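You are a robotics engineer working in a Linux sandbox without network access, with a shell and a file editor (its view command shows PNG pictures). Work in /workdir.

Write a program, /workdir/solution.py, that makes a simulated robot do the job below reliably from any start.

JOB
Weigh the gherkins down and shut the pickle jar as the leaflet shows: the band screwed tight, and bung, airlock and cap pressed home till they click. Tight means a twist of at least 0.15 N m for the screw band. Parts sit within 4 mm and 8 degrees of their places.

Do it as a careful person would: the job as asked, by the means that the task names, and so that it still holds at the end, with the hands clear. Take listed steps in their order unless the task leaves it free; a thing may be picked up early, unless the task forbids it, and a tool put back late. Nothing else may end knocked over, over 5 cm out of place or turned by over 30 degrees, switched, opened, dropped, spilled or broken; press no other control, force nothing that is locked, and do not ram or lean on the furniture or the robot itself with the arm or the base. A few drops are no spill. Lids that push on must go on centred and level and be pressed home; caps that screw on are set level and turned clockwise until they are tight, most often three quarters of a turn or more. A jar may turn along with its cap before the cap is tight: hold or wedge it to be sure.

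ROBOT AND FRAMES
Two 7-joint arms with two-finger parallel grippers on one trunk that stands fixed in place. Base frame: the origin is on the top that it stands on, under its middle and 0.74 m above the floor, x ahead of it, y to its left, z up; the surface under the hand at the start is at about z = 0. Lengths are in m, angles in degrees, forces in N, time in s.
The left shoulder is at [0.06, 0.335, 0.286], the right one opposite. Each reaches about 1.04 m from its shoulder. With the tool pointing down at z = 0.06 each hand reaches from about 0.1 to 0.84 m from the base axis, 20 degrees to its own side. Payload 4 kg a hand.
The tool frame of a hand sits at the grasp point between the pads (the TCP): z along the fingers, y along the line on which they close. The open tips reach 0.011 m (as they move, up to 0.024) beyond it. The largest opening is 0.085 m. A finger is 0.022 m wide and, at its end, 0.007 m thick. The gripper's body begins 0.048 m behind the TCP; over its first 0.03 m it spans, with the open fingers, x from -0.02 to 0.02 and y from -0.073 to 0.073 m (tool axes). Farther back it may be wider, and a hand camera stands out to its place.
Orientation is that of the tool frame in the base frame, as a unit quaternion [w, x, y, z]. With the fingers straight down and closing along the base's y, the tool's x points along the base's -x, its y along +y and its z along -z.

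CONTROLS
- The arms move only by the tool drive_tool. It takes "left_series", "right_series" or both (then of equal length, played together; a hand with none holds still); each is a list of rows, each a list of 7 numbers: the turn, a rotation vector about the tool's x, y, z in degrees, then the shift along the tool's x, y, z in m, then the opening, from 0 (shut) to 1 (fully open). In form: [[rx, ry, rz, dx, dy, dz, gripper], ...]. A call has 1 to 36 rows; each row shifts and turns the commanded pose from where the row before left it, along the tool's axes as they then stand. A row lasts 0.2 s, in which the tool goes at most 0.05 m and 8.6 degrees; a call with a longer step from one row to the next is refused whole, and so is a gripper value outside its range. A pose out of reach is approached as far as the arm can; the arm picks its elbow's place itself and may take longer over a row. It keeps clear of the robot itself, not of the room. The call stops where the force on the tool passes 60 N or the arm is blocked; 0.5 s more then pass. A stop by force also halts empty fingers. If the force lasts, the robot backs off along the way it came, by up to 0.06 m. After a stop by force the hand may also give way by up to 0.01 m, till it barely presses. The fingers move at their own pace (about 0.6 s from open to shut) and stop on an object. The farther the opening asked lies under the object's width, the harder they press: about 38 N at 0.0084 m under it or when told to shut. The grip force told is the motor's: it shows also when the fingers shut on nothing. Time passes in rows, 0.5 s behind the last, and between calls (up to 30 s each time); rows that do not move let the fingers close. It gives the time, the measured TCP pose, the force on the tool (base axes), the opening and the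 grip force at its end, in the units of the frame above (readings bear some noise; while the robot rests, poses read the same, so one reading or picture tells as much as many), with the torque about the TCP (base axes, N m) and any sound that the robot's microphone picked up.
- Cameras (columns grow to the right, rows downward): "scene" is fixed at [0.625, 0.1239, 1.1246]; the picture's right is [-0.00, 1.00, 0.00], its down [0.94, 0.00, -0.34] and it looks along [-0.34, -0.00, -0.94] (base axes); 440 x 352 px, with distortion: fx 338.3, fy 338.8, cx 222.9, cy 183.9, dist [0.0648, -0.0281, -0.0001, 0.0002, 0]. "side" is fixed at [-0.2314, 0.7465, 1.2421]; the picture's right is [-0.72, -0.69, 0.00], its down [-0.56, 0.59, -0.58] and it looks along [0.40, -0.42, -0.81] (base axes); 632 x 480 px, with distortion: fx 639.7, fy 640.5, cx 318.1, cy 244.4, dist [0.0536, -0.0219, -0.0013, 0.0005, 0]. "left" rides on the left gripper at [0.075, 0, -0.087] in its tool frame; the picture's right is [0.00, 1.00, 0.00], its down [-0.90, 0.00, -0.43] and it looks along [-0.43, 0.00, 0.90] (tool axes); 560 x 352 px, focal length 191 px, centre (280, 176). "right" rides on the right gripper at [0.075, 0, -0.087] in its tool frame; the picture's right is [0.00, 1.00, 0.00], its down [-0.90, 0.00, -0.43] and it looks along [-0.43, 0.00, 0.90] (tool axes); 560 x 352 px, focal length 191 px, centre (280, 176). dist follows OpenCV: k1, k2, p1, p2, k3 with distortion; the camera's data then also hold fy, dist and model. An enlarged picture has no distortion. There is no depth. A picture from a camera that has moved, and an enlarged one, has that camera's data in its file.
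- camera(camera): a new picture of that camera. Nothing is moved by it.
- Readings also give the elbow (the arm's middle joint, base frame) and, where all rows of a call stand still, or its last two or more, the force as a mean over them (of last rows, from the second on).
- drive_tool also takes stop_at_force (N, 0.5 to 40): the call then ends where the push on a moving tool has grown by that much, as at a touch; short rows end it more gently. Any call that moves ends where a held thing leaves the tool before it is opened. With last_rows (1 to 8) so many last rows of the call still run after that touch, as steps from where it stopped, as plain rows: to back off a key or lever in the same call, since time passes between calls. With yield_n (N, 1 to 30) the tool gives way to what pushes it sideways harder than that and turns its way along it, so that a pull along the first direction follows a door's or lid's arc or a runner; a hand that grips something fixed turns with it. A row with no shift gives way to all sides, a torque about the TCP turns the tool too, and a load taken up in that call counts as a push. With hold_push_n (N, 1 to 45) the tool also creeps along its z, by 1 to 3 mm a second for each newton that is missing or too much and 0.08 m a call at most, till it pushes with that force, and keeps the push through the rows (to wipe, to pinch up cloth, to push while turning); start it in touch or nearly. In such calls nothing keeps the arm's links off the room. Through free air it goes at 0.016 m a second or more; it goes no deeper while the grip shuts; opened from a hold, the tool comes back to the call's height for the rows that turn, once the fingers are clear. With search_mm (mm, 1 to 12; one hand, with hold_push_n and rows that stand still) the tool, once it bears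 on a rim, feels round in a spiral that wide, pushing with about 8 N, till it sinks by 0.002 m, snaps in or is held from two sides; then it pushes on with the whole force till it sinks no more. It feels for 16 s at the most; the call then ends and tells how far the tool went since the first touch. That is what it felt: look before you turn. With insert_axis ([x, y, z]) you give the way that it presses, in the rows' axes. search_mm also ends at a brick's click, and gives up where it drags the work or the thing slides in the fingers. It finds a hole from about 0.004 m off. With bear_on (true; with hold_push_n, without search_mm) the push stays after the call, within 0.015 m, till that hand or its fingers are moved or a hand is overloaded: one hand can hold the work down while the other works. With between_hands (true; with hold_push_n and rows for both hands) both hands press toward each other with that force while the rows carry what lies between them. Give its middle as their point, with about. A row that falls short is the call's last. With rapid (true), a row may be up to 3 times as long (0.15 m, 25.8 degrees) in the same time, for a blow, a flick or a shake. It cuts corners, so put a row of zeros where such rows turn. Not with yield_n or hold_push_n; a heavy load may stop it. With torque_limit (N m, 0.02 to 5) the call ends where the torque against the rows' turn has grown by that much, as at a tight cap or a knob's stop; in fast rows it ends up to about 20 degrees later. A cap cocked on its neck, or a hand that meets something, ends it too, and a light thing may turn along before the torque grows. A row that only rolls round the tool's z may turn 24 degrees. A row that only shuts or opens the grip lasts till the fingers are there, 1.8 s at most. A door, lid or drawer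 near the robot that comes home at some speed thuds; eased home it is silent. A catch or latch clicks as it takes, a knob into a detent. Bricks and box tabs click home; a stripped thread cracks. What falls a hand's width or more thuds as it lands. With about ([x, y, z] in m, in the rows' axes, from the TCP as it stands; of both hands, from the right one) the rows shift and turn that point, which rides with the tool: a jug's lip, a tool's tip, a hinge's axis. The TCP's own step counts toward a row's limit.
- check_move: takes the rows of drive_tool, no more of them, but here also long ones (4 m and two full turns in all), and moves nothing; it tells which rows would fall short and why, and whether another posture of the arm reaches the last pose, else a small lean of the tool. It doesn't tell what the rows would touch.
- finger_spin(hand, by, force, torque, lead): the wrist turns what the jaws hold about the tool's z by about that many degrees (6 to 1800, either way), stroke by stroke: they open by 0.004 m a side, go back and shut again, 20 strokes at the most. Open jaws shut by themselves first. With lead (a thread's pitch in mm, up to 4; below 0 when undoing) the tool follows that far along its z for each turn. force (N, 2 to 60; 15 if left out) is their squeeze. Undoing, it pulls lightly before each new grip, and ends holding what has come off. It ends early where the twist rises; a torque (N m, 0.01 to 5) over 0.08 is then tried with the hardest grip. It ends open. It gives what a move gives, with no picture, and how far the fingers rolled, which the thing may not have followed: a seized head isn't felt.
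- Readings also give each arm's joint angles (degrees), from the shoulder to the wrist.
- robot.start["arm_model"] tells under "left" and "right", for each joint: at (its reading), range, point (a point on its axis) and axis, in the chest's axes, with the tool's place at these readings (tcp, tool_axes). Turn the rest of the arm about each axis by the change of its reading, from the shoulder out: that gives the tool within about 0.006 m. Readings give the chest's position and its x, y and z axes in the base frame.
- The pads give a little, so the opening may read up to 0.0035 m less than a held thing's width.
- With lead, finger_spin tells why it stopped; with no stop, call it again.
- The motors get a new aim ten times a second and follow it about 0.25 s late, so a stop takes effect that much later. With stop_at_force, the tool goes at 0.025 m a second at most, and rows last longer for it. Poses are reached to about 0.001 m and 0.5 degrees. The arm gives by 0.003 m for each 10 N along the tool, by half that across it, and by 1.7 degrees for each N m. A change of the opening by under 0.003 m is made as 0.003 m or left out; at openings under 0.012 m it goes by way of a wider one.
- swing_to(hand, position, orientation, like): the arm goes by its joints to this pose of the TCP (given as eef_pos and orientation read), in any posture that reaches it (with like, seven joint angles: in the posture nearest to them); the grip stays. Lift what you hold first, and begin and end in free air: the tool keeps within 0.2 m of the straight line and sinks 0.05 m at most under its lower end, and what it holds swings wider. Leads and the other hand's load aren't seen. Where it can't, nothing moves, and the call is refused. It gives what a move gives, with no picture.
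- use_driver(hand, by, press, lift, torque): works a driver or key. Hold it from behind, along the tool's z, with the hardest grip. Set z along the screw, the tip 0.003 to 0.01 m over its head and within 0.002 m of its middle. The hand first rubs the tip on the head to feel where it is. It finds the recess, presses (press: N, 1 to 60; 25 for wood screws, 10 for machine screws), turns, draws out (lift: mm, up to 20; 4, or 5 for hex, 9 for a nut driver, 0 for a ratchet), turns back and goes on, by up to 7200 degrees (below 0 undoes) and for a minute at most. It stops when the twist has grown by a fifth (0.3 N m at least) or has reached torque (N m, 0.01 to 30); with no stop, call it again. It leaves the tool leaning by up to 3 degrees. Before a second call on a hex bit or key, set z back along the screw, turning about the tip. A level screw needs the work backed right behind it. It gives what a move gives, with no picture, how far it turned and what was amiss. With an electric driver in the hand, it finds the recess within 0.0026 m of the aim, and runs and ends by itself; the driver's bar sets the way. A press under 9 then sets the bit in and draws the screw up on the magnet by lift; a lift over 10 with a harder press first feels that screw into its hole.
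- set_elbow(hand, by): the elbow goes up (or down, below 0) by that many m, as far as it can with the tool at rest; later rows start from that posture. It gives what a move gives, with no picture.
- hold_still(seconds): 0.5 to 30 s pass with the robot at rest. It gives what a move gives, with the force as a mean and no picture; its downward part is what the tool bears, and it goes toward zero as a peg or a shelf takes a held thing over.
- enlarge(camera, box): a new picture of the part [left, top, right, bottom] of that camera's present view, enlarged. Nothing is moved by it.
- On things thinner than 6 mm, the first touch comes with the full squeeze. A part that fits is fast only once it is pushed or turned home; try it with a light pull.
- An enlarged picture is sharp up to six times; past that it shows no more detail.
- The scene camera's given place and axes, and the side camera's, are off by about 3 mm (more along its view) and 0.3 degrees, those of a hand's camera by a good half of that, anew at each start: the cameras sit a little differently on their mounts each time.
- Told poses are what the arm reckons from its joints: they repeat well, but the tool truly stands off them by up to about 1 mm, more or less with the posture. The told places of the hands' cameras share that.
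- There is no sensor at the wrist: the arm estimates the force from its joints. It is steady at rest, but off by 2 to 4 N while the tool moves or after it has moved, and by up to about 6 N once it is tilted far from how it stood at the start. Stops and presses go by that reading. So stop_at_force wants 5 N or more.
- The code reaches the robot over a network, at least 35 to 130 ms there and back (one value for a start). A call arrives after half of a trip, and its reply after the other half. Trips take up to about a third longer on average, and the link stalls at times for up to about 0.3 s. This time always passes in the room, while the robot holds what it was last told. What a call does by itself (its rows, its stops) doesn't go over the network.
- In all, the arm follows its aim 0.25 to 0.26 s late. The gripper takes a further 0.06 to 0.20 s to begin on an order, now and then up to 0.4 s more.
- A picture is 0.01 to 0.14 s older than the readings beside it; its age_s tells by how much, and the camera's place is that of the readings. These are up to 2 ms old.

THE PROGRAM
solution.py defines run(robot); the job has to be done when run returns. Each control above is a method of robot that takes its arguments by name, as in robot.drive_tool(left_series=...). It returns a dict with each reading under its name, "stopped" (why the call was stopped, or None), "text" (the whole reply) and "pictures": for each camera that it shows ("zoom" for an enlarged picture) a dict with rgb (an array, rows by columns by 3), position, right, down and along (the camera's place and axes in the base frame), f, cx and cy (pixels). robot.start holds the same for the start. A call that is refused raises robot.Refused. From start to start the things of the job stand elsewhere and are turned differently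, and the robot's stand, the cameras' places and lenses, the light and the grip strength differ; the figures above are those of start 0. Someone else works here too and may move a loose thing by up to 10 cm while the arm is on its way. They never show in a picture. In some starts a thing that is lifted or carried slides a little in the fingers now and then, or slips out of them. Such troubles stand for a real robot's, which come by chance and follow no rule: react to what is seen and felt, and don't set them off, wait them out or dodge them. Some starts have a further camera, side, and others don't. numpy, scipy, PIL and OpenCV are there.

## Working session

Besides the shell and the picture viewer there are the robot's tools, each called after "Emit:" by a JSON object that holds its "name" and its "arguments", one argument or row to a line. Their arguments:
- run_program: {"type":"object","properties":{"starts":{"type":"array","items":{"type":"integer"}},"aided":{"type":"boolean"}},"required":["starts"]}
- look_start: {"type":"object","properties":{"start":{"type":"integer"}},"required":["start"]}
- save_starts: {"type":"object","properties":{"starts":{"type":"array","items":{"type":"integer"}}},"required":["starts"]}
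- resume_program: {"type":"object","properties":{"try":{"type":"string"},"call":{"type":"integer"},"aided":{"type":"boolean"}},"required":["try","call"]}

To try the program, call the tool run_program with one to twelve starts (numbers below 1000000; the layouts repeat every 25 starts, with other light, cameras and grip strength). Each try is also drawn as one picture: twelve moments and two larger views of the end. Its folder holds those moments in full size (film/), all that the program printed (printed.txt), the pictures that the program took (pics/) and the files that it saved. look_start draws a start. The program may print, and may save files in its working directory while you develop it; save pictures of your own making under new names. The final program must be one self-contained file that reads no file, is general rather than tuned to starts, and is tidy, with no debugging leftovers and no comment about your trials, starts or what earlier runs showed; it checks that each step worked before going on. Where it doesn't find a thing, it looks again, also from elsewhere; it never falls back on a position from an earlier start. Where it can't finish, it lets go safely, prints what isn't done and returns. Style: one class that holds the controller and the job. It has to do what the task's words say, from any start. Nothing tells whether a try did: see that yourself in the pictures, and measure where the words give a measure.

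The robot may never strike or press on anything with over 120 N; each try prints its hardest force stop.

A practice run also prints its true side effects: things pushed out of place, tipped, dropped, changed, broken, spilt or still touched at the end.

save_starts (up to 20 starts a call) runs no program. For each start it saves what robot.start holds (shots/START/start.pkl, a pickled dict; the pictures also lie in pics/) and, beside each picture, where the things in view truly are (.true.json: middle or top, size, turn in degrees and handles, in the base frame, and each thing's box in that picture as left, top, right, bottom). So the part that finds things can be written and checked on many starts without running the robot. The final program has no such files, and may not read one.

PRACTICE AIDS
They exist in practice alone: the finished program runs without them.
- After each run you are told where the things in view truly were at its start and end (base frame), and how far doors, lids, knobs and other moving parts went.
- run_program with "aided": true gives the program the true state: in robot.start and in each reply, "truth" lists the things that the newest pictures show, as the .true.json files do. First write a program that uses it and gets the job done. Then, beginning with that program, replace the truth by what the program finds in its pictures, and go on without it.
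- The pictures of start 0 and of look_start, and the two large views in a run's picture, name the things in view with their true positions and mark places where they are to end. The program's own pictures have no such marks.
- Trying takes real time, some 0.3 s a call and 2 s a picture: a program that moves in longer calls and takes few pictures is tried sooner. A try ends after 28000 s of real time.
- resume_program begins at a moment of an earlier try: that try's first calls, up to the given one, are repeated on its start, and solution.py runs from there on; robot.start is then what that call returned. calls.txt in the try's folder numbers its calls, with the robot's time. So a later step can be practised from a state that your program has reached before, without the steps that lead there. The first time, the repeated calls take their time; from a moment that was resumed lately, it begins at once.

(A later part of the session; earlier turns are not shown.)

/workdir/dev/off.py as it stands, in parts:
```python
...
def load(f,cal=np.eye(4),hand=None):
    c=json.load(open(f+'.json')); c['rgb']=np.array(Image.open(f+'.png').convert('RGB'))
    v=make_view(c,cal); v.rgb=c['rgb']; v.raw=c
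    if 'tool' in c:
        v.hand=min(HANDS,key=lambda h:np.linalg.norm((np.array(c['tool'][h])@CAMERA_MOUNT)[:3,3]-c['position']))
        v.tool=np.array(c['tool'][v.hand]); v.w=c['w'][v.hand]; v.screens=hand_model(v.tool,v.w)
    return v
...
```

```bash
cd /workdir; cat src/a_geom.py src/b_mesh.py src/c_parts.py
```

```text
"""Weighs the gherkins down and shuts the pickle jar, as its leaflet shows.

Lengths are in metres unless a name or a note says millimetres, angles are in
degrees, and poses are 4 x 4 matrices in the robot's base frame.
"""
from types import SimpleNamespace

import cv2
import numpy as np
from scipy.spatial import cKDTree
from scipy.spatial.transform import Rotation

MM = 0.001
HANDS = ("left", "right")
OTHER = {"left": "right", "right": "left"}


# ---------------------------------------------------------------- geometry

def rot(axis, degrees):
    """Turn about axis 0, 1 or 2; an array of angles gives an array of poses."""
    angle = np.radians(np.asarray(degrees, float))
    pose = np.broadcast_to(np.eye(4), angle.shape + (4, 4)).copy()
    i, j = (axis + 1) % 3, (axis + 2) % 3
    pose[..., i, i] = pose[..., j, j] = np.cos(angle)
    pose[..., j, i] = np.sin(angle)
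    pose[..., i, j] = -np.sin(angle)
    return pose


def shift(x=0.0, y=0.0, z=0.0):
    pose = np.eye(4)
    pose[:3, 3] = x, y, z
    return pose


def screw(step):
    """Pose from a shift and a rotation vector in degrees."""
    pose = shift(*step[:3])
    pose[:3, :3] = cv2.Rodrigues(np.radians(np.asarray(step[3:], float)))[0]
    return pose


def between(a, b):
    """Shift and rotation vector that lead from pose a to pose b, in a's axes."""
    step = np.linalg.inv(a) @ b
    turn = Rotation.from_matrix(step[:3, :3]).as_rotvec(degrees=True)
    return np.r_[step[:3, 3], turn]


def line(a, b, pace=0.04, turn=7.0):
    """Evenly spaced poses on the straight way from a to b, without a."""
    step = between(a, b)
    count = int(max(np.linalg.norm(step[:3]) / pace, np.linalg.norm(step[3:]) / turn)) + 1
    return [a @ screw(step * (i + 1) / count) for i in range(count)]


def apply(pose, points):
    return np.asarray(points) @ pose[:3, :3].T + pose[:3, 3]


def wrap(degrees, period=360.0):
    return (degrees + period / 2) % period - period / 2


def heading(vector):
    return np.degrees(np.arctan2(vector[1], vector[0]))


def lean(pose):
    """Angle between a pose's z axis and straight up."""
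    return np.degrees(np.arccos(np.clip(pose[2, 2], -1, 1)))


def apart(a, b):
    """Distance between two poses, seen from above."""
    return float(np.hypot(*(a[:2, 3] - b[:2, 3])))


# ---------------------------------------------------------------- the robot

SHOULDER = {"left": np.array([0.06, 0.335, 0.286]), "right": np.array([0.06, -0.335, 0.286])}
JOINT_SIGNS = {"left": np.array([-1, 1, 1, 1, 1, 1, 1]), "right": np.array([1, 1, -1, 1, -1, 1, -1])}
UPPER_ARM, FOREARM, HAND_LENGTH = 0.4208, 0.3143, 0.3095
JOINT_LOW = np.array([-150, -60, -90, 20, -140, 12, -168])
JOINT_HIGH = np.array([150, 110, 90, 142, 140, 113, 168])
FULL_OPENING = 0.085
TOOL_DOWN = rot(1, 180)
CAMERA_MOUNT = shift(0.075, 0, -0.0877) @ rot(1, -25.5) @ rot(2, 90)
HAND_FOCAL, HAND_WIDTH, HAND_HEIGHT = 191.2, 560, 352


def arm_frames(hand, joints):
    """Elbow, wrist and tool poses for joint angles that all count about +z or +y."""
    q = np.moveaxis(np.asarray(joints, float), -1, 0)
    elbow = shift(*SHOULDER[hand]) @ rot(2, q[0]) @ rot(1, q[1]) @ rot(2, q[2]) @ shift(z=UPPER_ARM)
    wrist = elbow @ rot(1, q[3]) @ rot(2, q[4]) @ shift(z=FOREARM)
    return elbow, wrist, wrist @ rot(1, q[5]) @ rot(2, q[6] + 180) @ shift(z=HAND_LENGTH)


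def arm_joints(hand, tool):
    """Joint angles that put the tool at these poses with the elbow straight up."""
    tool = np.asarray(tool)
    x, y, z = np.moveaxis(tool[..., :3, 3] - HAND_LENGTH * tool[..., :3, 2] - SHOULDER[hand], -1, 0)
    cosine = (x * x + y * y + z * z - UPPER_ARM ** 2 - FOREARM ** 2) / (2 * UPPER_ARM * FOREARM)
    bend = np.arccos(np.clip(cosine, -1, 1))
    rise = np.arctan2(np.hypot(x, y), z) - np.arctan2(FOREARM * np.sin(bend), UPPER_ARM + FOREARM * np.cos(bend))
    swing = np.arctan2(y, x)
    rest = rot(1, -np.degrees(rise + bend)) @ rot(2, -np.degrees(swing)) @ tool
    return np.degrees(np.stack([
        swing, rise, 0 * rise, bend, np.arctan2(rest[..., 1, 2], rest[..., 0, 2]),
        np.arccos(np.clip(rest[..., 2, 2], -1, 1)), np.arctan2(-rest[..., 2, 1], rest[..., 2, 0])], -1))


def joint_room(joints):
    """Degrees left to the nearest limit; below zero the pose is out of reach."""
    return np.minimum(joints - JOINT_LOW, JOINT_HIGH - joints).min(-1)


def tip_reach(opening):
    """How far the finger tips stand out beyond the TCP at this opening."""
    return 0.011 + np.sqrt(0.05715 ** 2 - (opening / 2 - 0.0049) ** 2) - 0.0437


def hand_balls(opening):
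    """Balls (x, y, z, radius) that cover the hand, in the tool frame; the pads come first."""
    tip, half = tip_reach(opening), opening / 2
    balls = [(x, side * (half + 0.0035), tip - back, 0.0055)
             for side in (-1, 1) for x in (-0.006, 0.006) for back in (0.0055, 0.016, 0.027)]
    for side in (-1, 1):
        balls += [(0, side * (half + 0.006), tip - 0.044, 0.016),
                  (0, side * (half * 0.8 + 0.02), tip - 0.066, 0.022),
                  (0, side * (half * 0.2 + 0.044), -0.07, 0.023),
                  (0.05, side * 0.025, -0.165, 0.034)]
    balls += [(0.075, 0, -0.1, 0.032)]
    balls += [(0, 0, -back, 0.048) for back in (0.1, 0.14, 0.18, 0.22, 0.26, 0.31)]
    return np.array(balls)


PAD_BALLS = 12


def arm_balls(hand, joints, carried):
    """Balls that cover the arm in each posture: those given in the tool frame, then the links."""
    elbow, wrist, tool = arm_frames(hand, np.atleast_2d(joints))
    elbow, wrist = elbow[:, None, :3, 3], wrist[:, None, :3, 3]
    along = np.linspace(0.2, 1, 5)[:, None]
    centres = np.concatenate([carried[:, :3] @ tool[:, :3, :3].transpose(0, 2, 1) + tool[:, None, :3, 3],
                              wrist + along * (elbow - wrist),
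                              SHOULDER[hand] + along * (elbow - SHOULDER[hand])], 1)
    return centres, np.r_[carried[:, 3], np.full(10, 0.058)]


# ---------------------------------------------------------------- shapes
# A skin is a stack of rings of points, given in millimetres, from below upward.

def bevelled(outline, bevel):
    """An open outline with its left-hand corners cut off."""
    outline = np.array(outline, float)
    points = [outline[0]]
    for before, corner, after in zip(outline, outline[1:], outline[2:]):
        a, b = (side / np.linalg.norm(side) for side in (corner - before, after - corner))
        sharp = bevel and a[0] * b[1] - a[1] * b[0] > 0.9
        points += [corner - bevel * a, corner + bevel * b] if sharp else [corner]
    return points + [outline[-1]]


def lathe(profile, bevel=0.0):
    """Skin swept by a profile of (radius, height) points."""
    angle = np.arange(48) * np.pi / 24
    return MM * np.array([np.c_[r * np.cos(angle), r * np.sin(angle), np.full(48, z)]
                          for r, z in bevelled(profile, bevel)])


def prism(outline, bottom, top, bevel=0.0):
    """Upright skin over a convex outline that runs anticlockwise."""
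    outline = np.array(outline, float)
    side = np.roll(outline, -1, 0) - outline
    normal = side[:, ::-1] * [1, -1] / np.linalg.norm(side, axis=1, keepdims=True)
    previous = np.roll(normal, 1, 0)
    inner = outline - bevel * (normal + previous) / (1 + (normal * previous).sum(1, keepdims=True))
    middle = np.broadcast_to(outline.mean(0), outline.shape)
    flanks = [(outline, bottom + bevel), (outline, top - bevel)] if bevel else []
    rings = [(middle, bottom), (inner, bottom), *flanks, (inner, top), (middle, top)]
    return MM * np.array([np.c_[ring, np.full(len(ring), z)] for ring, z in rings])


def block(x0, x1, y0, y1, bottom, top, bevel=0.0):
    corners = [(x0, 0.5 * (y0 + y1)), (x0, y0), (x1, y0), (x1, y1), (x0, y1), (x0, 0.5 * (y0 + y1))]
    return prism(bevelled(corners, bevel * 0.99)[1:-1], bottom, top, bevel)


def segment(radius, cut):
    angle = np.linspace(-1, 1, 21) * np.arccos(cut / radius)
    return radius * np.c_[np.cos(angle), np.sin(angle)]


def mesh(*skins, glass=False):
    """Corners, faces and edges of skins; every edge knows the two faces that meet in it."""
    faces, edges, corner_count, face_count = [], [], 0, 0
    for skin in skins:
        rings, sides = skin.shape[:2]
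        here = corner_count + np.arange(rings * sides).reshape(rings, sides)
        beside = np.roll(here, -1, 1)
        face = face_count + np.arange((rings - 1) * sides).reshape(rings - 1, sides)
        faces.append(np.stack([here[:-1], beside[:-1], beside[1:], here[1:]], -1).reshape(-1, 4))
        edges.append(np.stack([here[1:-1], beside[1:-1], face[:-1], face[1:]], -1).reshape(-1, 4))
        edges.append(np.stack([here[:-1], here[1:], face, np.roll(face, 1, 1)], -1).reshape(-1, 4))
        corner_count += here.size
        face_count += face.size
    corners = np.concatenate([skin.reshape(-1, 3) for skin in skins])
    faces, edges = np.concatenate(faces), np.concatenate(edges)
    quads = corners[faces]
    normals = np.cross(quads[:, 2] - quads[:, 0], quads[:, 3] - quads[:, 1])
    normals /= np.linalg.norm(normals, axis=1, keepdims=True) + 1e-15
    crease = (normals[edges[:, 2]] * normals[edges[:, 3]]).sum(1) < 0.85
    return SimpleNamespace(corners=corners, quads=quads, normals=normals, edges=edges, crease=crease, glass=glass)


def cloud(shape, spacing=0.007):
    """Points spread over the surface of a shape."""
    points = []
    for a, b, c, d in shape.quads:
        u, v = (np.linspace(0, 1, int(length / spacing) + 2)
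                for length in (max(np.linalg.norm(b - a), np.linalg.norm(c - d)), np.linalg.norm(d - a)))
        u, v = u[:, None, None], v[:, None]
        points.append(((a + u * (b - a)) * (1 - v) + (d + u * (c - d)) * v).reshape(-1, 3))
    points = np.concatenate(points)
    return points[np.unique(np.round(points / spacing), axis=0, return_index=True)[1]]


# ---------------------------------------------------------------- the things
# Every part has its origin under its middle, as it stands when it is fitted;
# a weight has it on the axis of the jar.

SHAPES = {
    "jar": mesh(lathe([(61, 158), (61, 172), (52, 172), (52, 175), (48.7, 175), (48.7, 158)]),
                lathe([(0, 125.9), (47.5, 125.9), (47.5, 126), (0, 126)]), glass=True),
    "grid": mesh(lathe([(0, 0), (47, 0), (47, 4), (7, 4), (7, 36), (0, 36)], 0.7)),
    "weight": mesh(prism(segment(45, 8), 0, 16, 1.0), block(19, 29, -16, 16, 15, 32, 1.0)),
    "seal": mesh(lathe([(56, 0), (61, 0), (61, 4.5), (52.5, 4.5), (52.5, 0), (56, 0)], 0.5)),
    "lid": mesh(lathe([(8.3, 5), (8.3, 0), (47, 0), (47, 9), (61, 9), (61, 13), (17, 13), (17, 25), (8.3, 25),
                       (8.3, 5)], 0.8)),
    "band": mesh(lathe([(62, 10), (62, 0), (66, 0), (66, 26), (52, 26), (52, 23), (62, 23), (62, 10)], 0.7),
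                 block(50, 74, -6, 6, 26, 46, 1.0), block(-74, -50, -6, 6, 26, 46, 1.0)),
    "bung": mesh(lathe([(4.5, 10), (4.5, 0), (6.8, 0), (8, 4), (8, 12), (14, 12), (14, 22), (4.5, 22), (4.5, 10)], 0.7)),
    "cup": mesh(lathe([(0, 0), (4.3, 0), (4.3, 16), (18, 16), (18, 50), (20.5, 50), (20.5, 52), (18, 52), (18, 62),
                       (15.5, 62), (15.5, 19), (0, 19)]), glass=True),
    "float": mesh(lathe([(0, 0), (10.5, 0), (10.5, 30), (6, 30), (6, 44), (0, 44)], 0.7)),
    "cap": mesh(lathe([(0, 20), (18.5, 20), (18.5, 0), (21, 0), (21, 23), (0, 23)], 0.7)),
    "cross": mesh(block(-70, 70, -7, 7, 0, 12), block(-7, 7, -70, 70, 0, 12)),
    "rack": mesh(block(-60, 60, -28, 28, 0, 20)),
    "leaflet": mesh(apply(shift(y=-0.096) @ rot(0, 63), block(-210, 210, 0, 297, -1, 0))),
}
OUTLINES = {"jar": mesh(lathe([(0, 125), (47.5, 125), (47.5, 126), (0, 126)])),
            "leaflet": mesh(block(-210, 210, -96, -60, 0, 1))}

# Log of red over green, of blue over green and of brightness over the picture's; spread of the first two, of the last.
COLOURS = {
    "jar": (0.0, -0.6, -0.05, 0.22, 0.6), "grid": (0.0, -0.04, 0.35, 0.09, 0.3),
    "weight": (0.03, -0.03, -0.25, 0.07, 0.5), "seal": (0.76, -0.6, 0.3, 0.25, 0.7),
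    "lid": (0.05, -0.1, 0.35, 0.09, 0.3), "band": (-0.5, -0.47, -0.3, 0.2, 0.8),
    "bung": (0.04, -0.02, -1.0, 0.12, 0.4), "cup": (-0.05, 0.0, 0.1, 0.06, 0.4),
    "float": (0.23, -1.05, 0.1, 0.3, 0.7), "cap": (0.98, -0.15, 0.2, 0.26, 0.7),
    "cross": (0.3, -0.43, 0.1, 0.15, 0.6), "rack": (0.28, -0.42, 0.1, 0.15, 0.6),
    "leaflet": (0.07, -0.12, 0.25, 0.08, 0.4),
}

# The ways in which a thing comes to rest: its pose, the height of its outline and the period of its turn.
UPRIGHT = np.eye(4)
RESTS = {
    "jar": [(UPRIGHT, 0.126, 0)], "grid": [(UPRIGHT, 0.003, 0)], "weight": [(shift(x=-0.024), 0.011, 360)],
    "seal": [(UPRIGHT, 0.003, 0)], "lid": [(UPRIGHT, 0.012, 0)], "band": [(UPRIGHT, 0.024, 180)],
    "bung": [(UPRIGHT, 0.019, 0)], "cup": [(shift(z=0.0182) @ rot(1, 85) @ shift(z=-0.031), 0.018, 360)],
    "float": [(UPRIGHT, 0.022, 0)], "cap": [(UPRIGHT, 0.018, 0)],
    "cross": [(UPRIGHT, 0.01, 90)], "rack": [(UPRIGHT, 0.018, 180)], "leaflet": [(UPRIGHT, 0.0, 360)],
}


def hand_model(tool, opening):
    """The fingers and the palm, a little too large."""
    tip, half = tip_reach(opening) / MM, opening / MM / 2
    skins = [block(-24, 24, -62, 62, -90, -46)]
    for side in (rot(2, 0), rot(2, 180)):
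        skins += [apply(side, skin) for skin in (
            block(-12, 12, half - 0.3, half + 8.5, tip - 39, tip + 1),
            block(-15, 15, half + 4, half + 15, tip - 50, tip - 6),
            block(-21, 21, half * 0.6 + 3, half + 30, -50, tip - 38))]
    return [(mesh(*skins), tool)]
```

```bash
cd /workdir; cat src/d_vision.py dev/off.py tmp/t1.py
```

```text
# ---------------------------------------------------------------- seeing
# A model is a list of (shape, pose). Screens are a model of what hides it.

def make_view(picture, correction):
    """A picture with its camera, a smoothed grey scale for each colour and its log colour ratios."""
    pose = shift(*picture["position"])
    pose[:3, :3] = np.array([picture["right"], picture["down"], picture["along"]]).T
    rgb = np.asarray(picture["rgb"], np.float32)
    smooth = cv2.GaussianBlur(rgb, (0, 0), 1.0) + 8
    red, green, blue = np.moveaxis(smooth, -1, 0)
    bright = smooth.max(2)
    return SimpleNamespace(
        pose=pose @ correction, size=rgb.shape[1::-1], screens=[],
        lens=np.array([[picture["f"], 0, picture["cx"] - 0.5], [0, picture["f"], picture["cy"] - 0.5], [0, 0, 1]]),
        tone=cv2.GaussianBlur(16 * np.sqrt(rgb), (0, 0), 0.9),
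        colour=np.log(np.dstack([red / green, blue / green, bright / np.median(bright)])))


def project(view, points):
    seen = apply(np.linalg.inv(view.pose), points) @ view.lens.T
    return seen[..., :2] / np.maximum(seen[..., 2:], 0.01)


def in_frame(view, pixels, border=2):
    return ((pixels > border) & (pixels < np.array(view.size) - 1 - border)).all(-1)


def paint(size, polygons):
    mask = np.zeros(size[::-1], np.float32)
    for polygon in np.round(16 * np.clip(polygons, -5000, 5000)).astype(np.int32):
        cv2.fillConvexPoly(mask, polygon, 1.0, shift=4)
    return mask


def cover(view, model):
    """Mask of the pixels that a model takes up."""
    quads = np.concatenate([apply(pose, shape.quads) for shape, pose in model] + [np.zeros((0, 4, 3))])
    ahead = (apply(np.linalg.inv(view.pose), quads)[..., 2] > 0.01).all(1)
    return paint(view.size, project(view, quads[ahead]))


def likeness(view, kind):
    """How well each pixel fits a thing's colour, from 0 to 1."""
    *typical, hue_spread, light_spread = COLOURS[kind]
    off = (view.colour - typical) / [hue_spread, hue_spread, light_spread]
    return np.exp(-0.5 * (off ** 2).sum(2)).astype(np.float32)


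def hidden(eye, points, model):
    """Which points lie behind the opaque shapes of a model."""
    rays = points - eye
    behind = np.zeros(len(points), bool)
    for shape, pose in model:
        if shape.glass:
            continue
        quads, normals = apply(pose, shape.quads) - eye, shape.normals @ pose[:3, :3].T
        height = (quads[:, 0] * normals).sum(1)
        quads, normals, height = quads[height < 0], normals[height < 0], height[height < 0]
        crossing = height / np.minimum(rays @ normals.T, -1e-12)
        hit = crossing < 1 - 0.6 * MM / np.linalg.norm(rays, axis=1, keepdims=True)
        for i in range(4):
            hit &= rays @ np.cross(quads[:, i - 1], quads[:, i]).T <= 1e-15
        behind |= hit.any(1)
    return behind


def visible_edges(view, model, screens):
    """Points on the edges that the camera sees, their normals in the picture, and weights."""
    eye = view.pose[:3, 3]
    ends, weights = [], []
    for shape, pose in model:
        facing = ((apply(np.linalg.inv(pose), eye) - shape.quads[:, 0]) * shape.normals).sum(1) > 0
        first, second = facing[shape.edges[:, 2]], facing[shape.edges[:, 3]]
        chosen = (first != second) | (shape.crease & (first | shape.glass))
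        ends.append(apply(pose, shape.corners[shape.edges[chosen, :2]]))
        weights.append(np.where(first != second, 1.0, 0.4)[chosen])
    ends, weights = np.concatenate(ends), np.concatenate(weights)
    along = np.diff(project(view, ends), axis=1)[:, 0]
    length = np.clip(np.linalg.norm(along, axis=1), 1e-6, 600)
    total = np.cumsum(length)
    marks = np.arange(1.0, total[-1], max(4.0, total[-1] / 1600))
    edge = np.searchsorted(total, marks)
    points = ends[edge, 1] + ((total[edge] - marks) / length[edge])[:, None] * (ends[edge, 0] - ends[edge, 1])
    normals = along[edge, ::-1] * [1, -1] / np.linalg.norm(along[edge], axis=1, keepdims=True)
    pixels, weights = project(view, points), weights[edge]
    keep = in_frame(view, pixels)
    keep[keep] = ~hidden(eye, points[keep], model + screens)
    outline = keep & (weights == 1)
    if outline.any():
        keep &= outline | (cKDTree(pixels[outline]).query(pixels)[0] > 4)
    return points[keep], normals[keep], weights[keep]


def edge_profiles(view, pixels, normals, reach):
    """Edge strength across each normal, pixel by pixel, less what speaks for an edge of another direction."""
    steps = np.arange(-reach - 1, reach + 2)[:, None] * normals[:, None]
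    sideways = normals[:, None, ::-1] * [1.5, -1.5]
    rows = [cv2.remap(view.tone, (pixels[:, None] + steps + side * sideways).astype(np.float32), None,
                      cv2.INTER_LINEAR, borderMode=cv2.BORDER_REPLICATE) for side in (-1, 0, 1)]
    middle = sum(rows) / 3
    across = np.linalg.norm(middle[:, 2:] - middle[:, :-2], axis=2) / 2
    aslant = np.linalg.norm(rows[2] - rows[0], axis=2)[:, 1:-1] / 3
    return across, np.maximum(across - 1.5 * aslant, 0) / (across + 3)


def nearest_edges(strength, clarity, width):
    """For each profile, the offset of the best edge near its middle, and how clear that edge is."""
    offsets = np.arange(strength.shape[1]) - strength.shape[1] // 2
    peak = (strength >= np.roll(strength, 1, 1)) & (strength > np.roll(strength, -1, 1))
    peak[:, [0, -1]] = False
    merit = peak * clarity * strength ** 0.25 * np.exp(-0.5 * (offsets / width) ** 2)
    row, best = np.arange(len(merit)), np.clip(merit.argmax(1), 1, len(offsets) - 2)
    before, top, after = (strength[row, best + i] for i in (-1, 0, 1))
    fine = np.clip(0.5 * (before - after) / np.minimum(before - 2 * top + after, -1e-6), -0.5, 0.5)
    return offsets[best] + fine, (peak * clarity)[row, best]


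def fit(view, model, frame, doubt, screens=()):
    """The motion that lays a model's edges on those of a picture, and the share of them found.

    doubt gives how far the model may be off, along and about the axes of frame. A random search
    that narrows step by step finds the right edges, and least squares then settle on them.
    """
    doubt = np.array(doubt, float) * ([MM] * 3 + [1] * 3)
    screens = view.screens + list(screens)
    random = np.random.default_rng(0)
    state, support = np.zeros(6), 0.0

    def motion(value):
        return frame @ screw(value * doubt) @ np.linalg.inv(frame)

    for spread in (1.0, 0.4, 0.0, 0.0):
        moved = motion(state)
        points, normals, weights = visible_edges(view, [(shape, moved @ pose) for shape, pose in model], screens)
        if len(points) < 20:
            return moved, 0.0
        pixels, resting = project(view, points), apply(np.linalg.inv(moved), points)
        slope = np.stack([((project(view, apply(motion(state + 0.01 * unit), resting)) - pixels) * normals).sum(1)
                          for unit in np.eye(6)], 1) / 0.01
        typical = spread * np.sqrt((slope ** 2).sum(1).mean())
        reach = int(np.clip(4 * typical, 5, 120))
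        strength, clarity = edge_profiles(view, pixels, normals, reach)
        step = np.zeros(6)
        if spread:
            scatter = spread * np.eye(6)
            for blur in np.geomspace(max(typical / 5, 1), 1, 7):
                soft = cv2.GaussianBlur(clarity, (2 * int(3 * blur) + 1, 1), blur) * np.sqrt(blur)
                tries = step + random.normal(size=(600, 6)) @ scatter.T
                landing = np.clip(np.round(tries @ slope.T).astype(int) + reach, 0, 2 * reach)
                score = soft[np.arange(len(points)), landing] @ weights / weights.sum()
                best = tries[np.argsort(0.004 * ((state + tries) ** 2).sum(1) - score)[:30]]
                step = best[:8].mean(0)
                scatter = np.linalg.cholesky(1.5 * np.cov(best.T) + 1e-5 * np.eye(6))
        else:
            offset, clear = nearest_edges(strength, clarity, 2.0)
            for _ in range(8):
                miss = offset - slope @ step
                trust = 0.2 * weights * clear / (1 + (miss / 0.8) ** 2)
                step += np.linalg.solve(slope.T @ (trust[:, None] * slope) + np.eye(6),
                                        slope.T @ (trust * miss) - state - step)
            support = ((clear > 0.15) & (np.abs(offset - slope @ step) < 1.5)) @ weights / weights.sum()
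        state = state + step
    return motion(state), support


def direction_field(image):
    """Edges as unit vectors at twice their angle, so that both signs of an edge count alike."""
    dx, dy = (cv2.Sobel(image, cv2.CV_32F, *order, scale=0.125).reshape(*image.shape[:2], -1)
              for order in ((1, 0), (0, 1)))
    return np.dstack([(dx * dx - dy * dy).sum(2), (2 * dx * dy).sum(2)]), (dx * dx + dy * dy).sum(2)


def from_above(views, kind, corner, size, pitch, height):
    """Edge directions and colour likeness of a level plane, averaged over the views that see it."""
    total = np.zeros((size[1], size[0], 4), np.float32)
    plane = np.array([[pitch, 0, corner[0]], [0, pitch, corner[1]], [0, 0, height], [0, 0, 1]])
    for view in views:
        mapping = view.lens @ np.linalg.inv(view.pose)[:3] @ plane
        layers = (view.tone, likeness(view, kind), 1 - cover(view, view.screens))
        tone, like, seen = (cv2.warpPerspective(layer, mapping, size, flags=cv2.INTER_LINEAR | cv2.WARP_INVERSE_MAP)
                            for layer in layers)
        depth = mapping[2, 0] * np.arange(size[0]) + mapping[2, 1] * np.arange(size[1])[:, None] + mapping[2, 2]
        seen = cv2.erode(seen, np.ones((5, 5))) * (depth > 0.02)
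        field, power = direction_field(cv2.GaussianBlur(tone, (0, 0), 1.0))
        total += np.dstack([field / (power + 4)[..., None], like, np.ones_like(like)]) * seen[..., None]
    total = total[..., :3] / np.maximum(total[..., 3:], 1)
    return np.ascontiguousarray(total[..., :2]), np.ascontiguousarray(total[..., 2])


def spot(views, kind, rest, middle, half, pitch, floor=0.0):
    """Likely places of a thing that rests in one way, best first, as (score, pose).

    The pictures are laid flat on the level of its outline, and outline and colour are matched there.
    """
    pose, level, period = rest
    size = tuple(int(2 * extent / pitch) for extent in half)
    corner = np.array(middle[:2]) - half
    field, like = from_above(views, kind, corner, size, pitch, floor + level)
    quads = apply(pose, OUTLINES.get(kind, SHAPES[kind]).quads)
    radius = int(np.linalg.norm(quads[..., :2], axis=2).max() / pitch) + 6
    best, turn = np.zeros(size[::-1], np.float32), np.zeros(size[::-1])
    for yaw in np.arange(0, period, min(np.degrees(4 / radius) + 1, 10)) if period else [0]:
        stamp = paint((2 * radius + 1,) * 2, apply(rot(2, yaw), quads)[..., :2] / pitch + radius)
        edges, power = direction_field(cv2.GaussianBlur(stamp, (0, 0), 1.2))
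        line_score = sum(cv2.filter2D(field[..., i], -1, edges[..., i] / power.sum(), borderType=cv2.BORDER_CONSTANT)
                         for i in (0, 1))
        fill_score = cv2.filter2D(like, -1, stamp / stamp.sum(), borderType=cv2.BORDER_CONSTANT)
        score = np.maximum(line_score, 0) * np.sqrt(np.maximum(fill_score, 0))
        turn[score > best] = yaw
        best = np.maximum(best, score)
    found = []
    for _ in range(4):
        row, column = np.unravel_index(best.argmax(), best.shape)
        place = shift(*(corner + pitch * np.array([column, row])), floor)
        found.append((float(best[row, column]), place @ rot(2, turn[row, column]) @ pose))
        cv2.circle(best, (int(column), int(row)), int(0.7 * radius), 0, -1)
    return found
for _f in('a_geom','b_mesh','c_parts','d_vision'): exec(open(f'/workdir/src/{_f}.py').read())
import json,glob,time,os
from PIL import Image
np.set_printoptions(precision=2,suppress=True,linewidth=170)
NAMES={'pressing grid':'grid','rubber seal':'seal','jar lid':'lid','screw band':'band','rubber bung':'bung','airlock cup':'cup','airlock float':'float','airlock cap':'cap','seal holder':'cross','airlock holder':'rack','pickle jar':'jar','leaflet':'leaflet','marble weight':'weight'}
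def load(f,cal=np.eye(4),hand=None):
    c=json.load(open(f+'.json')); c['rgb']=np.array(Image.open(f+'.png').convert('RGB'))
    v=make_view(c,cal); v.rgb=c['rgb']; v.raw=c
    if 'tool' in c:
        v.hand=min(HANDS,key=lambda h:np.linalg.norm((np.array(c['tool'][h])@CAMERA_MOUNT)[:3,3]-c['position']))
        v.tool=np.array(c['tool'][v.hand]); v.w=c['w'][v.hand]; v.screens=hand_model(v.tool,v.w)
    return v
def true_pose(t):
    k=NAMES[t['name']]; P=shift(*t['centre'][:2],max(0,t['foot_top_z'][0]))@rot(2,t['yaw'])
    return k,(P@shift(x=-0.0265) if k=='weight' else P)
def draw(v,model,screens=(),scale=2,crop=None,mask=False):
    im=cv2.resize(v.rgb,None,fx=scale,fy=scale,interpolation=cv2.INTER_CUBIC)
    P,n,w=visible_edges(v,model,v.screens+list(screens)); uv=(project(v,P)+0.5)*scale-0.5
    for u,a in zip(uv,w): cv2.circle(im,(int(u[0]*16),int(u[1]*16)),12,(255,0,255) if a==1 else (0,255,255),-1,cv2.LINE_AA,4)
    if mask:
        c,_=cv2.findContours(cv2.resize(cover(v,v.screens),None,fx=scale,fy=scale).astype(np.uint8),cv2.RETR_LIST,1); cv2.drawContours(im,c,-1,(255,255,0))
    if crop and len(uv):
        c=((uv.min(0)+uv.max(0))/2).astype(int); x=int(np.clip(c[0]-crop[0]//2,0,im.shape[1]-crop[0])); y=int(np.clip(c[1]-crop[1]//2,0,im.shape[0]-crop[1])); im=im[y:y+crop[1],x:x+crop[0]]
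    return im
def sheet(ims,cols,name='m'):
    h,w=max(i.shape[0] for i in ims),max(i.shape[1] for i in ims); M=np.zeros((h*((len(ims)+cols-1)//cols),w*cols,3),np.uint8)
    for k,i in enumerate(ims): M[k//cols*h:k//cols*h+i.shape[0],k%cols*w:k%cols*w+i.shape[1]]=i
    Image.fromarray(M).save(f'/workdir/tmp/{name}.png')
exec(open('/workdir/dev/off.py').read())
import sys
for d in sorted(glob.glob('runs/020_start*')):
    T=[true_pose(t) for t in json.load(open(d+'/truth.json'))]
    V=[load(f[:-5]) for f in sorted(glob.glob(d+'/sv_*.json'))]; t0=time.time(); out=[]
    for k in ['leaflet']+[k for k in RESTS if k!='leaflet']:
        F=spot(V,k,RESTS[k][0],(0.5,0),(0.55,0.62),0.004 if k=='leaflet' else 0.002)
        tr=[P for kk,P in T if kk==k]
        if not tr: continue
        mid=SHAPES[k].corners.mean(0) if k in('weight','cup') else np.zeros(3)
        if k=='cup': mid=np.array([0,0,0.031])
        e=[min(np.hypot(*(apply(P,mid)-apply(t,mid))[:2]) for t in tr)*1000 for s,P in F]
        n=2 if k=='weight' else 1
        out.append(f"{k}:"+'/'.join(f"{s:.2f}"+(f"({x:.0f})" if i<n else '') for i,((s,_),x) in enumerate(zip(F[:n+1],e))))
        if k in('jar','leaflet'):
            for v in V: v.screens.append((SHAPES[k] if k=='leaflet' else mesh(lathe([(0,0),(70,0),(70,140),(61,175),(0,175)])),F[0][1]))
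    print(d[-6:],round(time.time()-t0),*out)
```

```bash
cd /workdir; cat dev/proto.py dev/sv.py dev/quiet.py; cat src/b_parts.py; ls runs | tr '\n' ' '; ls runs/020_start1
```

```text
from scipy.spatial import cKDTree
from PIL import Image
import json, pickle
np.set_printoptions(precision=4,suppress=True,linewidth=170)
PARK={'left':np.array([25,-15,0,95,0,100,90.]),'right':np.array([-25,-15,0,95,0,100,-90.])}
def kind(n): return n.split()[0]
class Job:
    def __init__(s,robot):
        s.robot=robot; s.now=dict(robot.start); s.opening={h:s.now[h+'_opening'] if s.now[h+'_gripper_force']<5 else 0 for h in HANDS}
        s.things={}; s.held=None; s.top=0.175; s.n=0
    def call(s,name,**a):
        r=getattr(s.robot,name)(**a); s.now.update(r)
        extra=[l for l in r['text'].split('\n') if not l.startswith(('left','right','chest','t:','taken')) and 'of its own' not in l]
        if extra: print('   >',name,extra)
        return r
    def tool(s,h):
        T=shift(*s.now[h+'_eef_pos']); T[:3,:3]=Rotation.from_quat(np.roll(s.now[h+'_orientation'],-1)).as_matrix(); return T
    def joints(s,h): return np.array(s.now[h+'_joint angles'])*JOINT_SIGNS[h]
    def drive(s,h,poses,opening=None,**opt):
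        if opening is not None: s.opening[h]=opening
        g=float(np.clip(s.opening[h]/FULL_OPENING,0,1))
        poses=[s.tool(h)]+list(poses)
        rows=[[*map(float,np.roll(between(a,b),3)),g] for a,b in zip(poses,poses[1:])]
        for i in range(0,len(rows),36):
            r=s.call('drive_tool',**{h+'_series':rows[i:i+36]},**opt)
            if r['stopped']: break
        e=s.tool(h)[:3,3]-poses[-1][:3,3]
        print(f"  {s.now['t']:.0f}s {h} at",s.tool(h)[:3,3],'err',np.round(e*1000,1),np.round(np.linalg.norm(between(s.tool(h),poses[-1])[3:]),1),'F',s.now[h+'_wrist_force'],'M',s.now[h+'_wrist_torque'],'w',s.now[h+'_opening'],s.now[h+'_gripper_force'],np.round(s.joints(h)),r['stopped'] or '')
        return r
    def move(s,h,T,pace=0.04,**k): return s.drive(h,line(s.tool(h),T,pace),**k)
    def grip(s,h,w): return s.drive(h,[s.tool(h)],opening=w)
    def clearance(s,h,Q,opening,skip=(),load=None,jar=True):
        balls=hand_balls(opening)
        if load is not None: balls=np.vstack([balls,np.c_[load,np.full(len(load),0.004)]])
        C,r=arm_balls(h,Q,balls); x,y,z=np.moveaxis(C,-1,0); nb=len(balls)
        def cyl(cx,cy,R,top):
            a,b=np.hypot(x-cx,y-cy)-R,z-top
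            return np.hypot(np.maximum(a,0),np.maximum(b,0))+np.minimum(np.maximum(a,b),0)
        d=z.copy(); d[:,:PAD_BALLS]+=0.01; d[:,len(hand_balls(0)):nb]+=0.01
        if jar:
            j=s.jar[:2,3]; d=np.minimum(d,np.minimum(cyl(*j,0.072,min(s.top,0.21)),cyl(*j,0.022,s.top)))
        d=np.minimum(d,cyl(0,0,0.055,0.11)); d=np.minimum(d,cyl(np.minimum(0,0.025-0.25*z),0,0.035,2))
        d=np.minimum(d,cyl(*SHOULDER[OTHER[h]][:2],0.07,0.35)); d[:,:nb]=np.minimum(d,cyl(*SHOULDER[h][:2],0.052,0.34))[:,:nb]
        u,v,_=np.moveaxis(apply(np.linalg.inv(s.leaflet),C),-1,0)
        d=np.minimum(d,0.13-v)
        d=np.minimum(d,np.max([np.abs(u)-0.215,z-0.268,(-0.1-v)*0.89+z*0.45],0))
        P=[apply(T,CLOUDS[kind(n)]) for n,T in s.things.items() if n not in skip]
        if P: d=np.minimum(d,cKDTree(np.vstack(P)).query(C,distance_upper_bound=0.1)[0]-0.002)
        O,ro=arm_balls(OTHER[h],s.joints(OTHER[h]),hand_balls(FULL_OPENING))
        d=np.minimum(d,(np.linalg.norm(C[:,:,None]-O[0][PAD_BALLS:],axis=3)-ro[PAD_BALLS:]).min(2)-0.03)
        return (d-r).min(1)
    def raised(s,h,T,H):
        T=shift(z=max(0,H-T[2,3]))@T
        w=T[:3,3]-HAND_LENGTH*T[:3,2]-SHOULDER[h]; far=np.sqrt(max(0.715**2-w[2]**2,0.01)); r=np.hypot(*w[:2])
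        return shift(*(w[:2]*(far/r-1)))@T if r>far and H>0 else T
    def route(s,h,a,b,skip=(),load=None):
        best=None
        for H in(0,0.1,0.15,0.2,0.25,0.3,0.35,0.4):
            a1,b1=s.raised(h,a,H),s.raised(h,b,H); qa,qb=arm_joints(h,a1),arm_joints(h,b1)
            n=int(np.abs(qb-qa).max()/2)+2
            mid=arm_frames(h,np.linspace(qa,qb,n))[2]
            up,dn=line(a,a1,0.012),line(b1,b,0.012)
            path=np.array([a]+up+list(mid)+dn); Q=arm_joints(h,path)
            c=s.clearance(h,Q,s.opening[h],skip,load)
            P=path[:,:3,3]; need=np.minimum(0.02,np.minimum(c[0]-0.002+0.15*np.linalg.norm(P-P[0],axis=1),c[-1]-0.002+0.15*np.linalg.norm(P-P[-1],axis=1)))
            rm=joint_room(Q); bad=max((need-c).max(),(min(rm[0],rm[-1],0)-rm.min()-2)*0.01)
            if best is None or bad<best[0]-0.002: best=(bad,H,path)
            if bad<=0: break
        print('  route',h,best[:2])
        return best[2]
    def travel(s,h,T,pace=0.04):
        load=apply(s.held[2],CLOUDS[kind(s.held[1])]) if s.held and s.held[0]==h else None
        path=s.route(h,s.tool(h),T,load=load); out=[path[0]]
        for p,n in zip(path[1:],path[2:]):
            e=between(out[-1],n)
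            if np.linalg.norm(e[:3])>pace or np.linalg.norm(e[3:])>8: out+=line(out[-1],p,0.048,8.4)
        out+=line(out[-1],path[-1],0.048,8.4)
        return s.drive(h,out[1:])
    def swing(s,h,q):
        T=arm_frames(h,q)[2]
        s.call('swing_to',hand=h,position=T[:3,3].tolist(),orientation=np.roll(Rotation.from_matrix(T[:3,:3]).as_quat(),1).tolist(),like=(q*JOINT_SIGNS[h]).tolist())
        print('  swing',h,q,s.joints(h),s.now['t'])
    def park(s,h):
        q=PARK[h].copy(); q[6]=np.clip(s.joints(h)[6],-150,150); s.travel(h,arm_frames(h,q)[2])
    def truth(s):
        r=s.call('camera',camera='scene'); T=list(r['truth'])
        try: T+=s.call('camera',camera='side')['truth']
        except s.robot.Refused: pass
        return {(t['name'],tuple(t['centre'])):t for t in T}.values()
    def show(s,*names):
        for t in s.truth():
            if any(n in t['name'] for n in names): print('  TRUE',t['name'],t['centre'],t['yaw'],t['tilt'],t['foot_top_z'])
    def set_truth(s,T):
        M={'pressing grid':'grid','rubber seal':'seal','jar lid':'lid','screw band':'band','rubber bung':'bung','airlock cup':'cup','airlock float':'float','airlock cap':'cap','seal holder':'cross','airlock holder':'rack'}
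        k=0; s.things={}
        for t in T:
            P=shift(*t['centre'][:2],max(0,t['foot_top_z'][0]))@rot(2,t['yaw'])
            if t['name']=='pickle jar': s.jar=P
            elif t['name']=='leaflet': s.leaflet=P
            elif t['centre'][2]>0.1: pass
            elif t['name']=='marble weight': k+=1; s.things['weight %d'%k]=P@shift(x=-0.0265)
            elif t['name']=='airlock cup': s.things['cup']=shift(*t['centre'][:2],0.0185)@rot(2,157.5)@rot(1,84)@shift(z=-0.031)
            else: s.things[M[t['name']]]=P
    def zoom(s,h,P,half,name=None):
        C=s.tool(h)@CAMERA_MOUNT; p=apply(np.linalg.inv(C),P); c=p[:2]/p[2]*HAND_FOCAL+[280,176]
        hh=min(176,max(29.4,HAND_FOCAL*half/p[2])); hw=hh*560/352; c=np.clip(c,[hw,hh],[560-hw,352-hh])
        pic=s.call('enlarge',camera=h,box=[int(c[0]-hw),int(c[1]-hh),int(c[0]+hw),int(c[1]+hh)])['pictures']['zoom']
        if name:
            Image.fromarray(pic['rgb']).save(name+'.png'); json.dump({**{k:(v.tolist() if hasattr(v,'tolist') else v) for k,v in pic.items() if k!='rgb'},'tool':{a:s.tool(a).tolist() for a in HANDS},'w':{a:s.now[a+'_opening'] for a in HANDS}},open(name+'.json','w'))
        return pic
    def grasps(s,k):
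        """(grasp pose in the part's frame, width, cost)"""
        out=[]
        def add(base,w,cost=0,tilts=range(-40,41,5)):
            for t in tilts:
                out.append((base@rot(1,t)@TOOL_DOWN@shift(z=-tip_reach(w)+0.011*abs(np.tan(np.radians(t)))*0.5),w,cost+abs(t)*0.3))
        if k in('grid','lid','bung','float','cap'):
            w,z={'grid':(0.012,0.016),'lid':(0.032,0.016),'bung':(0.028,0.0135),'float':(0.012,0.033),'cap':(0.042,0.008)}[k]
            for a in range(0,360,15): add(shift(z=z)@rot(2,a),w)
        if k=='weight':
            for a in(90,270): add(shift(0.024,0,0.018)@rot(2,a),0.01)
        if k=='band':
            for a in(0,180):
                for b in(0,180): add(rot(2,a)@shift(0.062,0,0.028)@rot(2,b),0.012)
        if k=='seal':
            for a in range(0,360,15):
                for b in(90,270): add(rot(2,a)@shift(0.057,0,0.0007)@rot(2,b),0.008)
        if k=='cup':
            for b in range(35,75,5):
                for f in(0,180):
                    out.append((shift(z=0.034)@rot(1,-b)@TOOL_DOWN@rot(2,f)@shift(z=0.009-tip_reach(0.036)),0.036,abs(b-45)*0.1))
        return out
    def plan(s,n,hands=HANDS):
        G=s.grasps(kind(n)); best=[]
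        for h in hands:
            T=np.array([s.things[n]@g for g,_,_ in G]); w=G[0][1]+0.02
            Q=arm_joints(h,T); Q2=arm_joints(h,T@shift(z=-0.07)); rm=np.minimum(joint_room(Q),joint_room(Q2))
            for i in np.flatnonzero(rm>0):
                best.append((G[i][2]+max(0,15-rm[i])*0.5+abs(Q[i,6])*0.01+max(0,60-Q[i,3])*0.05,h,i,Q[i],Q2[i],w))
        best.sort(key=lambda b:b[0])
        for c,h,i,q,q2,w in best:
            cl=s.clearance(h,np.linspace(q,q2,4),w,skip=(n,)).min()
            if cl>0.003: print('plan',n,h,round(c,1),np.round(q),'tilt',round(180-lean(s.things[n]@G[i][0])),cl); return h,G[i][0],G[i][1]
    def pick(s,n,hands=HANDS):
        h,G,w=s.plan(n,hands); T=s.things[n]@G
        s.opening[h]=FULL_OPENING
        s.travel(h,T@shift(z=-0.07)); s.zoom(h,s.things[n][:3,3]+[0,0,0.01],0.075 if kind(n) in('seal','lid','band','grid','weight') else 0.04,n.replace(' ','')+'_a')
        s.grip(h,w+0.02); s.move(h,T,stop_at_force=8); s.grip(h,0)
        hold=np.linalg.inv(s.tool(h))@s.things.pop(n); s.held=(h,n,hold)
        s.move(h,shift(z=0.04)@s.tool(h),0.02)
        return h,hold
    def slot(s,h,targets,hold):
        T=np.array([t@np.linalg.inv(hold) for t in targets]); Q=arm_joints(h,T)
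        c=np.maximum(0,25-joint_room(Q))+np.abs(Q[:,6]-s.joints(h)[6])*0.01+1000*np.maximum(0,0.01-s.clearance(h,Q,0.03,jar=False))
        return T[c.argmin()]
    def watch(s,h,z,d=0.22,az=None):
        best=None
        for a in (range(0,360,15) if az is None else [az]):
            T=shift(*s.jar[:2,3],z)@rot(2,a)@rot(1,90)@rot(2,90)@shift(z=-d)@np.linalg.inv(CAMERA_MOUNT)
            q=arm_joints(h,T); c=min(joint_room(q),25)+min(0.08,s.clearance(h,q,0.085)[0])*500
            if best is None or c>best[0]: best=(c,T,a)
        print('watch',best[0],best[2]); s.opening[h]=0.085; s.travel(h,best[1])
    def snap(s,h,z,half,name): s.zoom(h,[*s.jar[:2,3],z],half,name)
PARK={'left':np.array([0,-30,0,90,0,100,0.]),'right':np.array([0,-30,0,90,0,100,0.])}
def save(j,pic,name,r=None):
    Image.fromarray(pic['rgb']).save(name+'.png'); json.dump({**{k:(v.tolist() if hasattr(v,'tolist') else v) for k,v in pic.items() if k!='rgb'},'tool':{a:j.tool(a).tolist() for a in HANDS},'q':{a:j.joints(a).tolist() for a in HANDS},'w':{a:j.now[a+'_opening'] for a in HANDS}},open(name+'.json','w'))
def run(robot):
    j=Job(robot); TR={(t['name'],tuple(t['centre'])):t for t in robot.start['truth']}
    for h in HANDS:
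        j.swing(h,PARK[h]); j.grip(h,0.085)
    for t in j.truth(): TR[t['name'],tuple(t['centre'])]=t
    TR=list(TR.values()); json.dump(TR,open('truth.json','w')); j.set_truth(TR)
    for h in HANDS:
        s=1 if h=='left' else -1
        for k,(x,y,z,t) in enumerate(((0.30,0.24,0.46,3),(0.45,0.24,0.5,28),(0.55,0.08,0.5,38))):
            if k==2 and h=='left': continue
            T=shift(x,s*y,z)@rot(1,-t)@rot(2,180)@TOOL_DOWN@shift(-0.075,0,0.0877)
            j.swing(h,arm_joints(h,T))
            for m,box in enumerate(([0,8,300,197],[260,8,560,197])):
                save(j,j.call('enlarge',camera=h,box=box)['pictures']['zoom'],f'sv_{h}{k}{m}')
            if k==1: save(j,j.call('enlarge',camera=h,box=[180,176,380,302])['pictures']['zoom'],f'pads_{h}')
        j.swing(h,PARK[h])
    rng=np.random.default_rng(int(abs(TR[0]['centre'][0])*1000))
    todo=[]
    for n,T in list(j.things.items())+[('jar',j.jar@shift(z=0.15))]:
        if n in('cross','rack'): continue
        c=apply(T,CLOUDS[kind(n)]).mean(0) if n!='jar' else T[:3,3]; best=None
        for h in HANDS:
            for _ in range(150):
                a,t=rng.uniform(0,360),rng.uniform(-40,40)
                G=shift(*c)@rot(2,a)@rot(1,t)@TOOL_DOWN@shift(z=-0.09); q=arm_joints(h,G)
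                cost=abs(t)*(0.3 if n!='cup' else 0.02)+rng.uniform(0,4)
                if joint_room(q)>3 and (best is None or cost<best[0]) and j.clearance(h,q,0.085)[0]>0.02: best=(cost,h,G)
        if best: todo.append((best[1],n,c,best[2]))
    last=None
    for h,n,c,G in sorted(todo,key=lambda t:t[0]):
        if last and last!=h: j.travel(last,arm_frames(last,PARK[last])[2])
        last=h; j.travel(h,G)
        half=0.11 if n in('seal','lid','band','grid','jar') else 0.06
        save(j,j.zoom(h,c,half),'near_'+n.replace(' ',''))
    json.dump(list(j.truth()),open('truth_end.json','w'))
import sys
sys.stdout=open('log.txt','w',buffering=1)


# ---------------------------------------------------------------- the things
# A shape is a list of skins, each an array of rings of points, given in
# millimetres. Every part has its origin under its middle, as it stands when it
# is fitted; a weight has it on the axis of the jar.

def lathe(*profile, sides=48):
    angle = np.arange(sides) * 2 * np.pi / sides
    return MM * np.array([np.c_[r * np.cos(angle), r * np.sin(angle), np.full(sides, z)] for r, z in profile])


def prism(outline, bottom, top):
    outline = np.array(outline, float)
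    middle = outline * 0 + outline.mean(0)
    return MM * np.array([np.c_[ring, np.full(len(ring), z)]
                          for ring, z in ((middle, bottom), (outline, bottom), (outline, top), (middle, top))])


def block(x0, x1, half, bottom, top):
    return prism([(x1, -half), (x1, half), (x0, half), (x0, -half)], bottom, top)


def segment(radius, cut):
    angle = np.linspace(-1, 1, 21) * np.arccos(cut / radius)
    return radius * np.c_[np.cos(angle), np.sin(angle)]


SHAPES = {
    "grid": [lathe((0, 0), (47, 0), (47, 3), (6, 3), (6, 36), (0, 36))],
    "weight": [prism(segment(45, 8), 0, 14), block(19, 29, 16, 14, 32)],
    "seal": [lathe((53, 0), (61, 0), (61, 4.5), (53, 4.5), (53, 0))],
    "lid": [lathe((0, 0), (46, 0), (46, 10), (61, 10), (61, 14), (16, 14), (16, 25), (8, 25), (8, 5), (0, 5))],
    "band": [lathe((62, 0), (66, 0), (66, 24), (52, 24), (52, 21), (62, 21), (62, 0)),
             block(50, 74, 6, 24, 46), block(-74, -50, 6, 24, 46)],
    "bung": [lathe((0, 0), (6.5, 0), (8, 5), (8, 12), (14, 12), (14, 22), (4.5, 22), (4.5, 5), (0, 5))],
    "cup": [lathe((0, 0), (4.5, 0), (4.5, 14), (18, 14), (18, 50), (20.5, 50), (20.5, 52), (18, 52), (18, 62), (0, 62))],
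    "float": [lathe((0, 0), (10.5, 0), (10.5, 30), (6, 30), (6, 44), (0, 44))],
    "cap": [lathe((0, 0), (21, 0), (21, 23), (0, 23))],
    "cross": [block(-70, 70, 6, 0, 12), block(-6, 6, 70, 0, 12)],
    "rack": [block(-60, 60, 28, 0, 20)],
}


def cloud(shape, spacing=0.009):
    """Points spread over the surface of a shape."""
    points = []
    for skin in shape:
        for axis in (0, 1):
            ahead = np.roll(skin, -1, axis) if axis else np.concatenate([skin[1:], skin[-1:]])
            count = int(np.linalg.norm(ahead - skin, axis=2).max() / spacing) + 1
            skin = np.concatenate([skin + (ahead - skin) * i / count for i in range(count)], 0)
        points.append(skin.reshape(-1, 3))
    points = np.concatenate(points)
    return points[np.unique(np.round(points / spacing), axis=0, return_index=True)[1]]


CLOUDS = {kind: cloud(shape) for kind, shape in SHAPES.items()}
002_start0 003_start0 004_start4 005_start0 006_start0 007_start0 008_start0 009_start0 010_start0 011_start0 012_start0 013_start0 014_start0 015_start0 016_start0 017_start0 018_start0 019_start0 019_start3 020_start1 020_start2 020_start4 020_start5 020_start6 020_start7 020_start8 020_start9 calls.txt
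film
film.png
log.txt
near_band.json
near_band.png
near_bung.json
near_bung.png
near_cap.json
near_cap.png
near_cup.json
near_cup.png
near_float.json
near_float.png
near_grid.json
near_grid.png
near_jar.json
near_jar.png
near_lid.json
near_lid.png
near_seal.json
near_seal.png
near_weight1.json
near_weight1.png
near_weight2.json
near_weight2.png
pads_left.json
pads_left.png
pads_right.json
pads_right.png
pics
printed.txt
solution.py
sv_left00.json
sv_left00.png
sv_left01.json
sv_left01.png
sv_left10.json
sv_left10.png
sv_left11.json
sv_left11.png
sv_right00.json
sv_right00.png
sv_right01.json
sv_right01.png
sv_right10.json
sv_right10.png
sv_right11.json
sv_right11.png
sv_right20.json
sv_right20.png
sv_right21.json
sv_right21.png
truth.json
truth_end.json
```

View /workdir/start0/pics/000_scene.png

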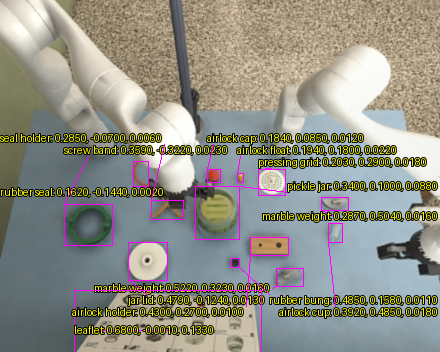

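View /workdir/start0/pics/000_side.png

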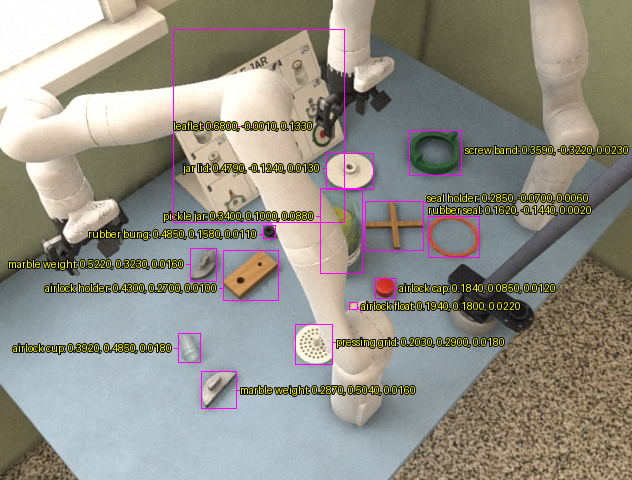

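```bash
cd /workdir; cat tmp/mont.py; python3 tmp/mont.py 4 0.7 tmp/m.png runs/020_start1/sv_*.png; python3 - <<'E'
import json,glob
for d in range(20):
    T=json.load(open(f'shots/{d}/pics/'+[f for f in __import__('os').listdir(f'shots/{d}/pics') if f.endswith('scene.true.json')][0])) if False else None
import os
print(os.listdir('shots/1'), os.listdir('shots/1/pics'))
E
```

```text
import sys, numpy as np
from PIL import Image
def mont(files,cols,out,scale=1):
    ims=[Image.open(f).convert('RGB') for f in files]
    w=max(i.width for i in ims);h=max(i.height for i in ims)
    w=int(w*scale);h=int(h*scale)
    rows=(len(ims)+cols-1)//cols
    M=Image.new('RGB',(w*cols,h*rows))
    for k,i in enumerate(ims):
        M.paste(i.resize((int(i.width*scale),int(i.height*scale)),Image.LANCZOS),((k%cols)*w,(k//cols)*h))
    M.save(out)
if __name__=='__main__':
    mont(sys.argv[4:],int(sys.argv[1]),sys.argv[3],float(sys.argv[2]))
['start.pkl', 'pics'] ['000_scene.png', '000_left.json', '000_left.png', '000_side.true.json', '000_scene.json', '000_scene.true.json', '000_right.true.json', '000_right.png', '000_left.true.json', '000_side.json', '000_right.json', '000_side.png']
```

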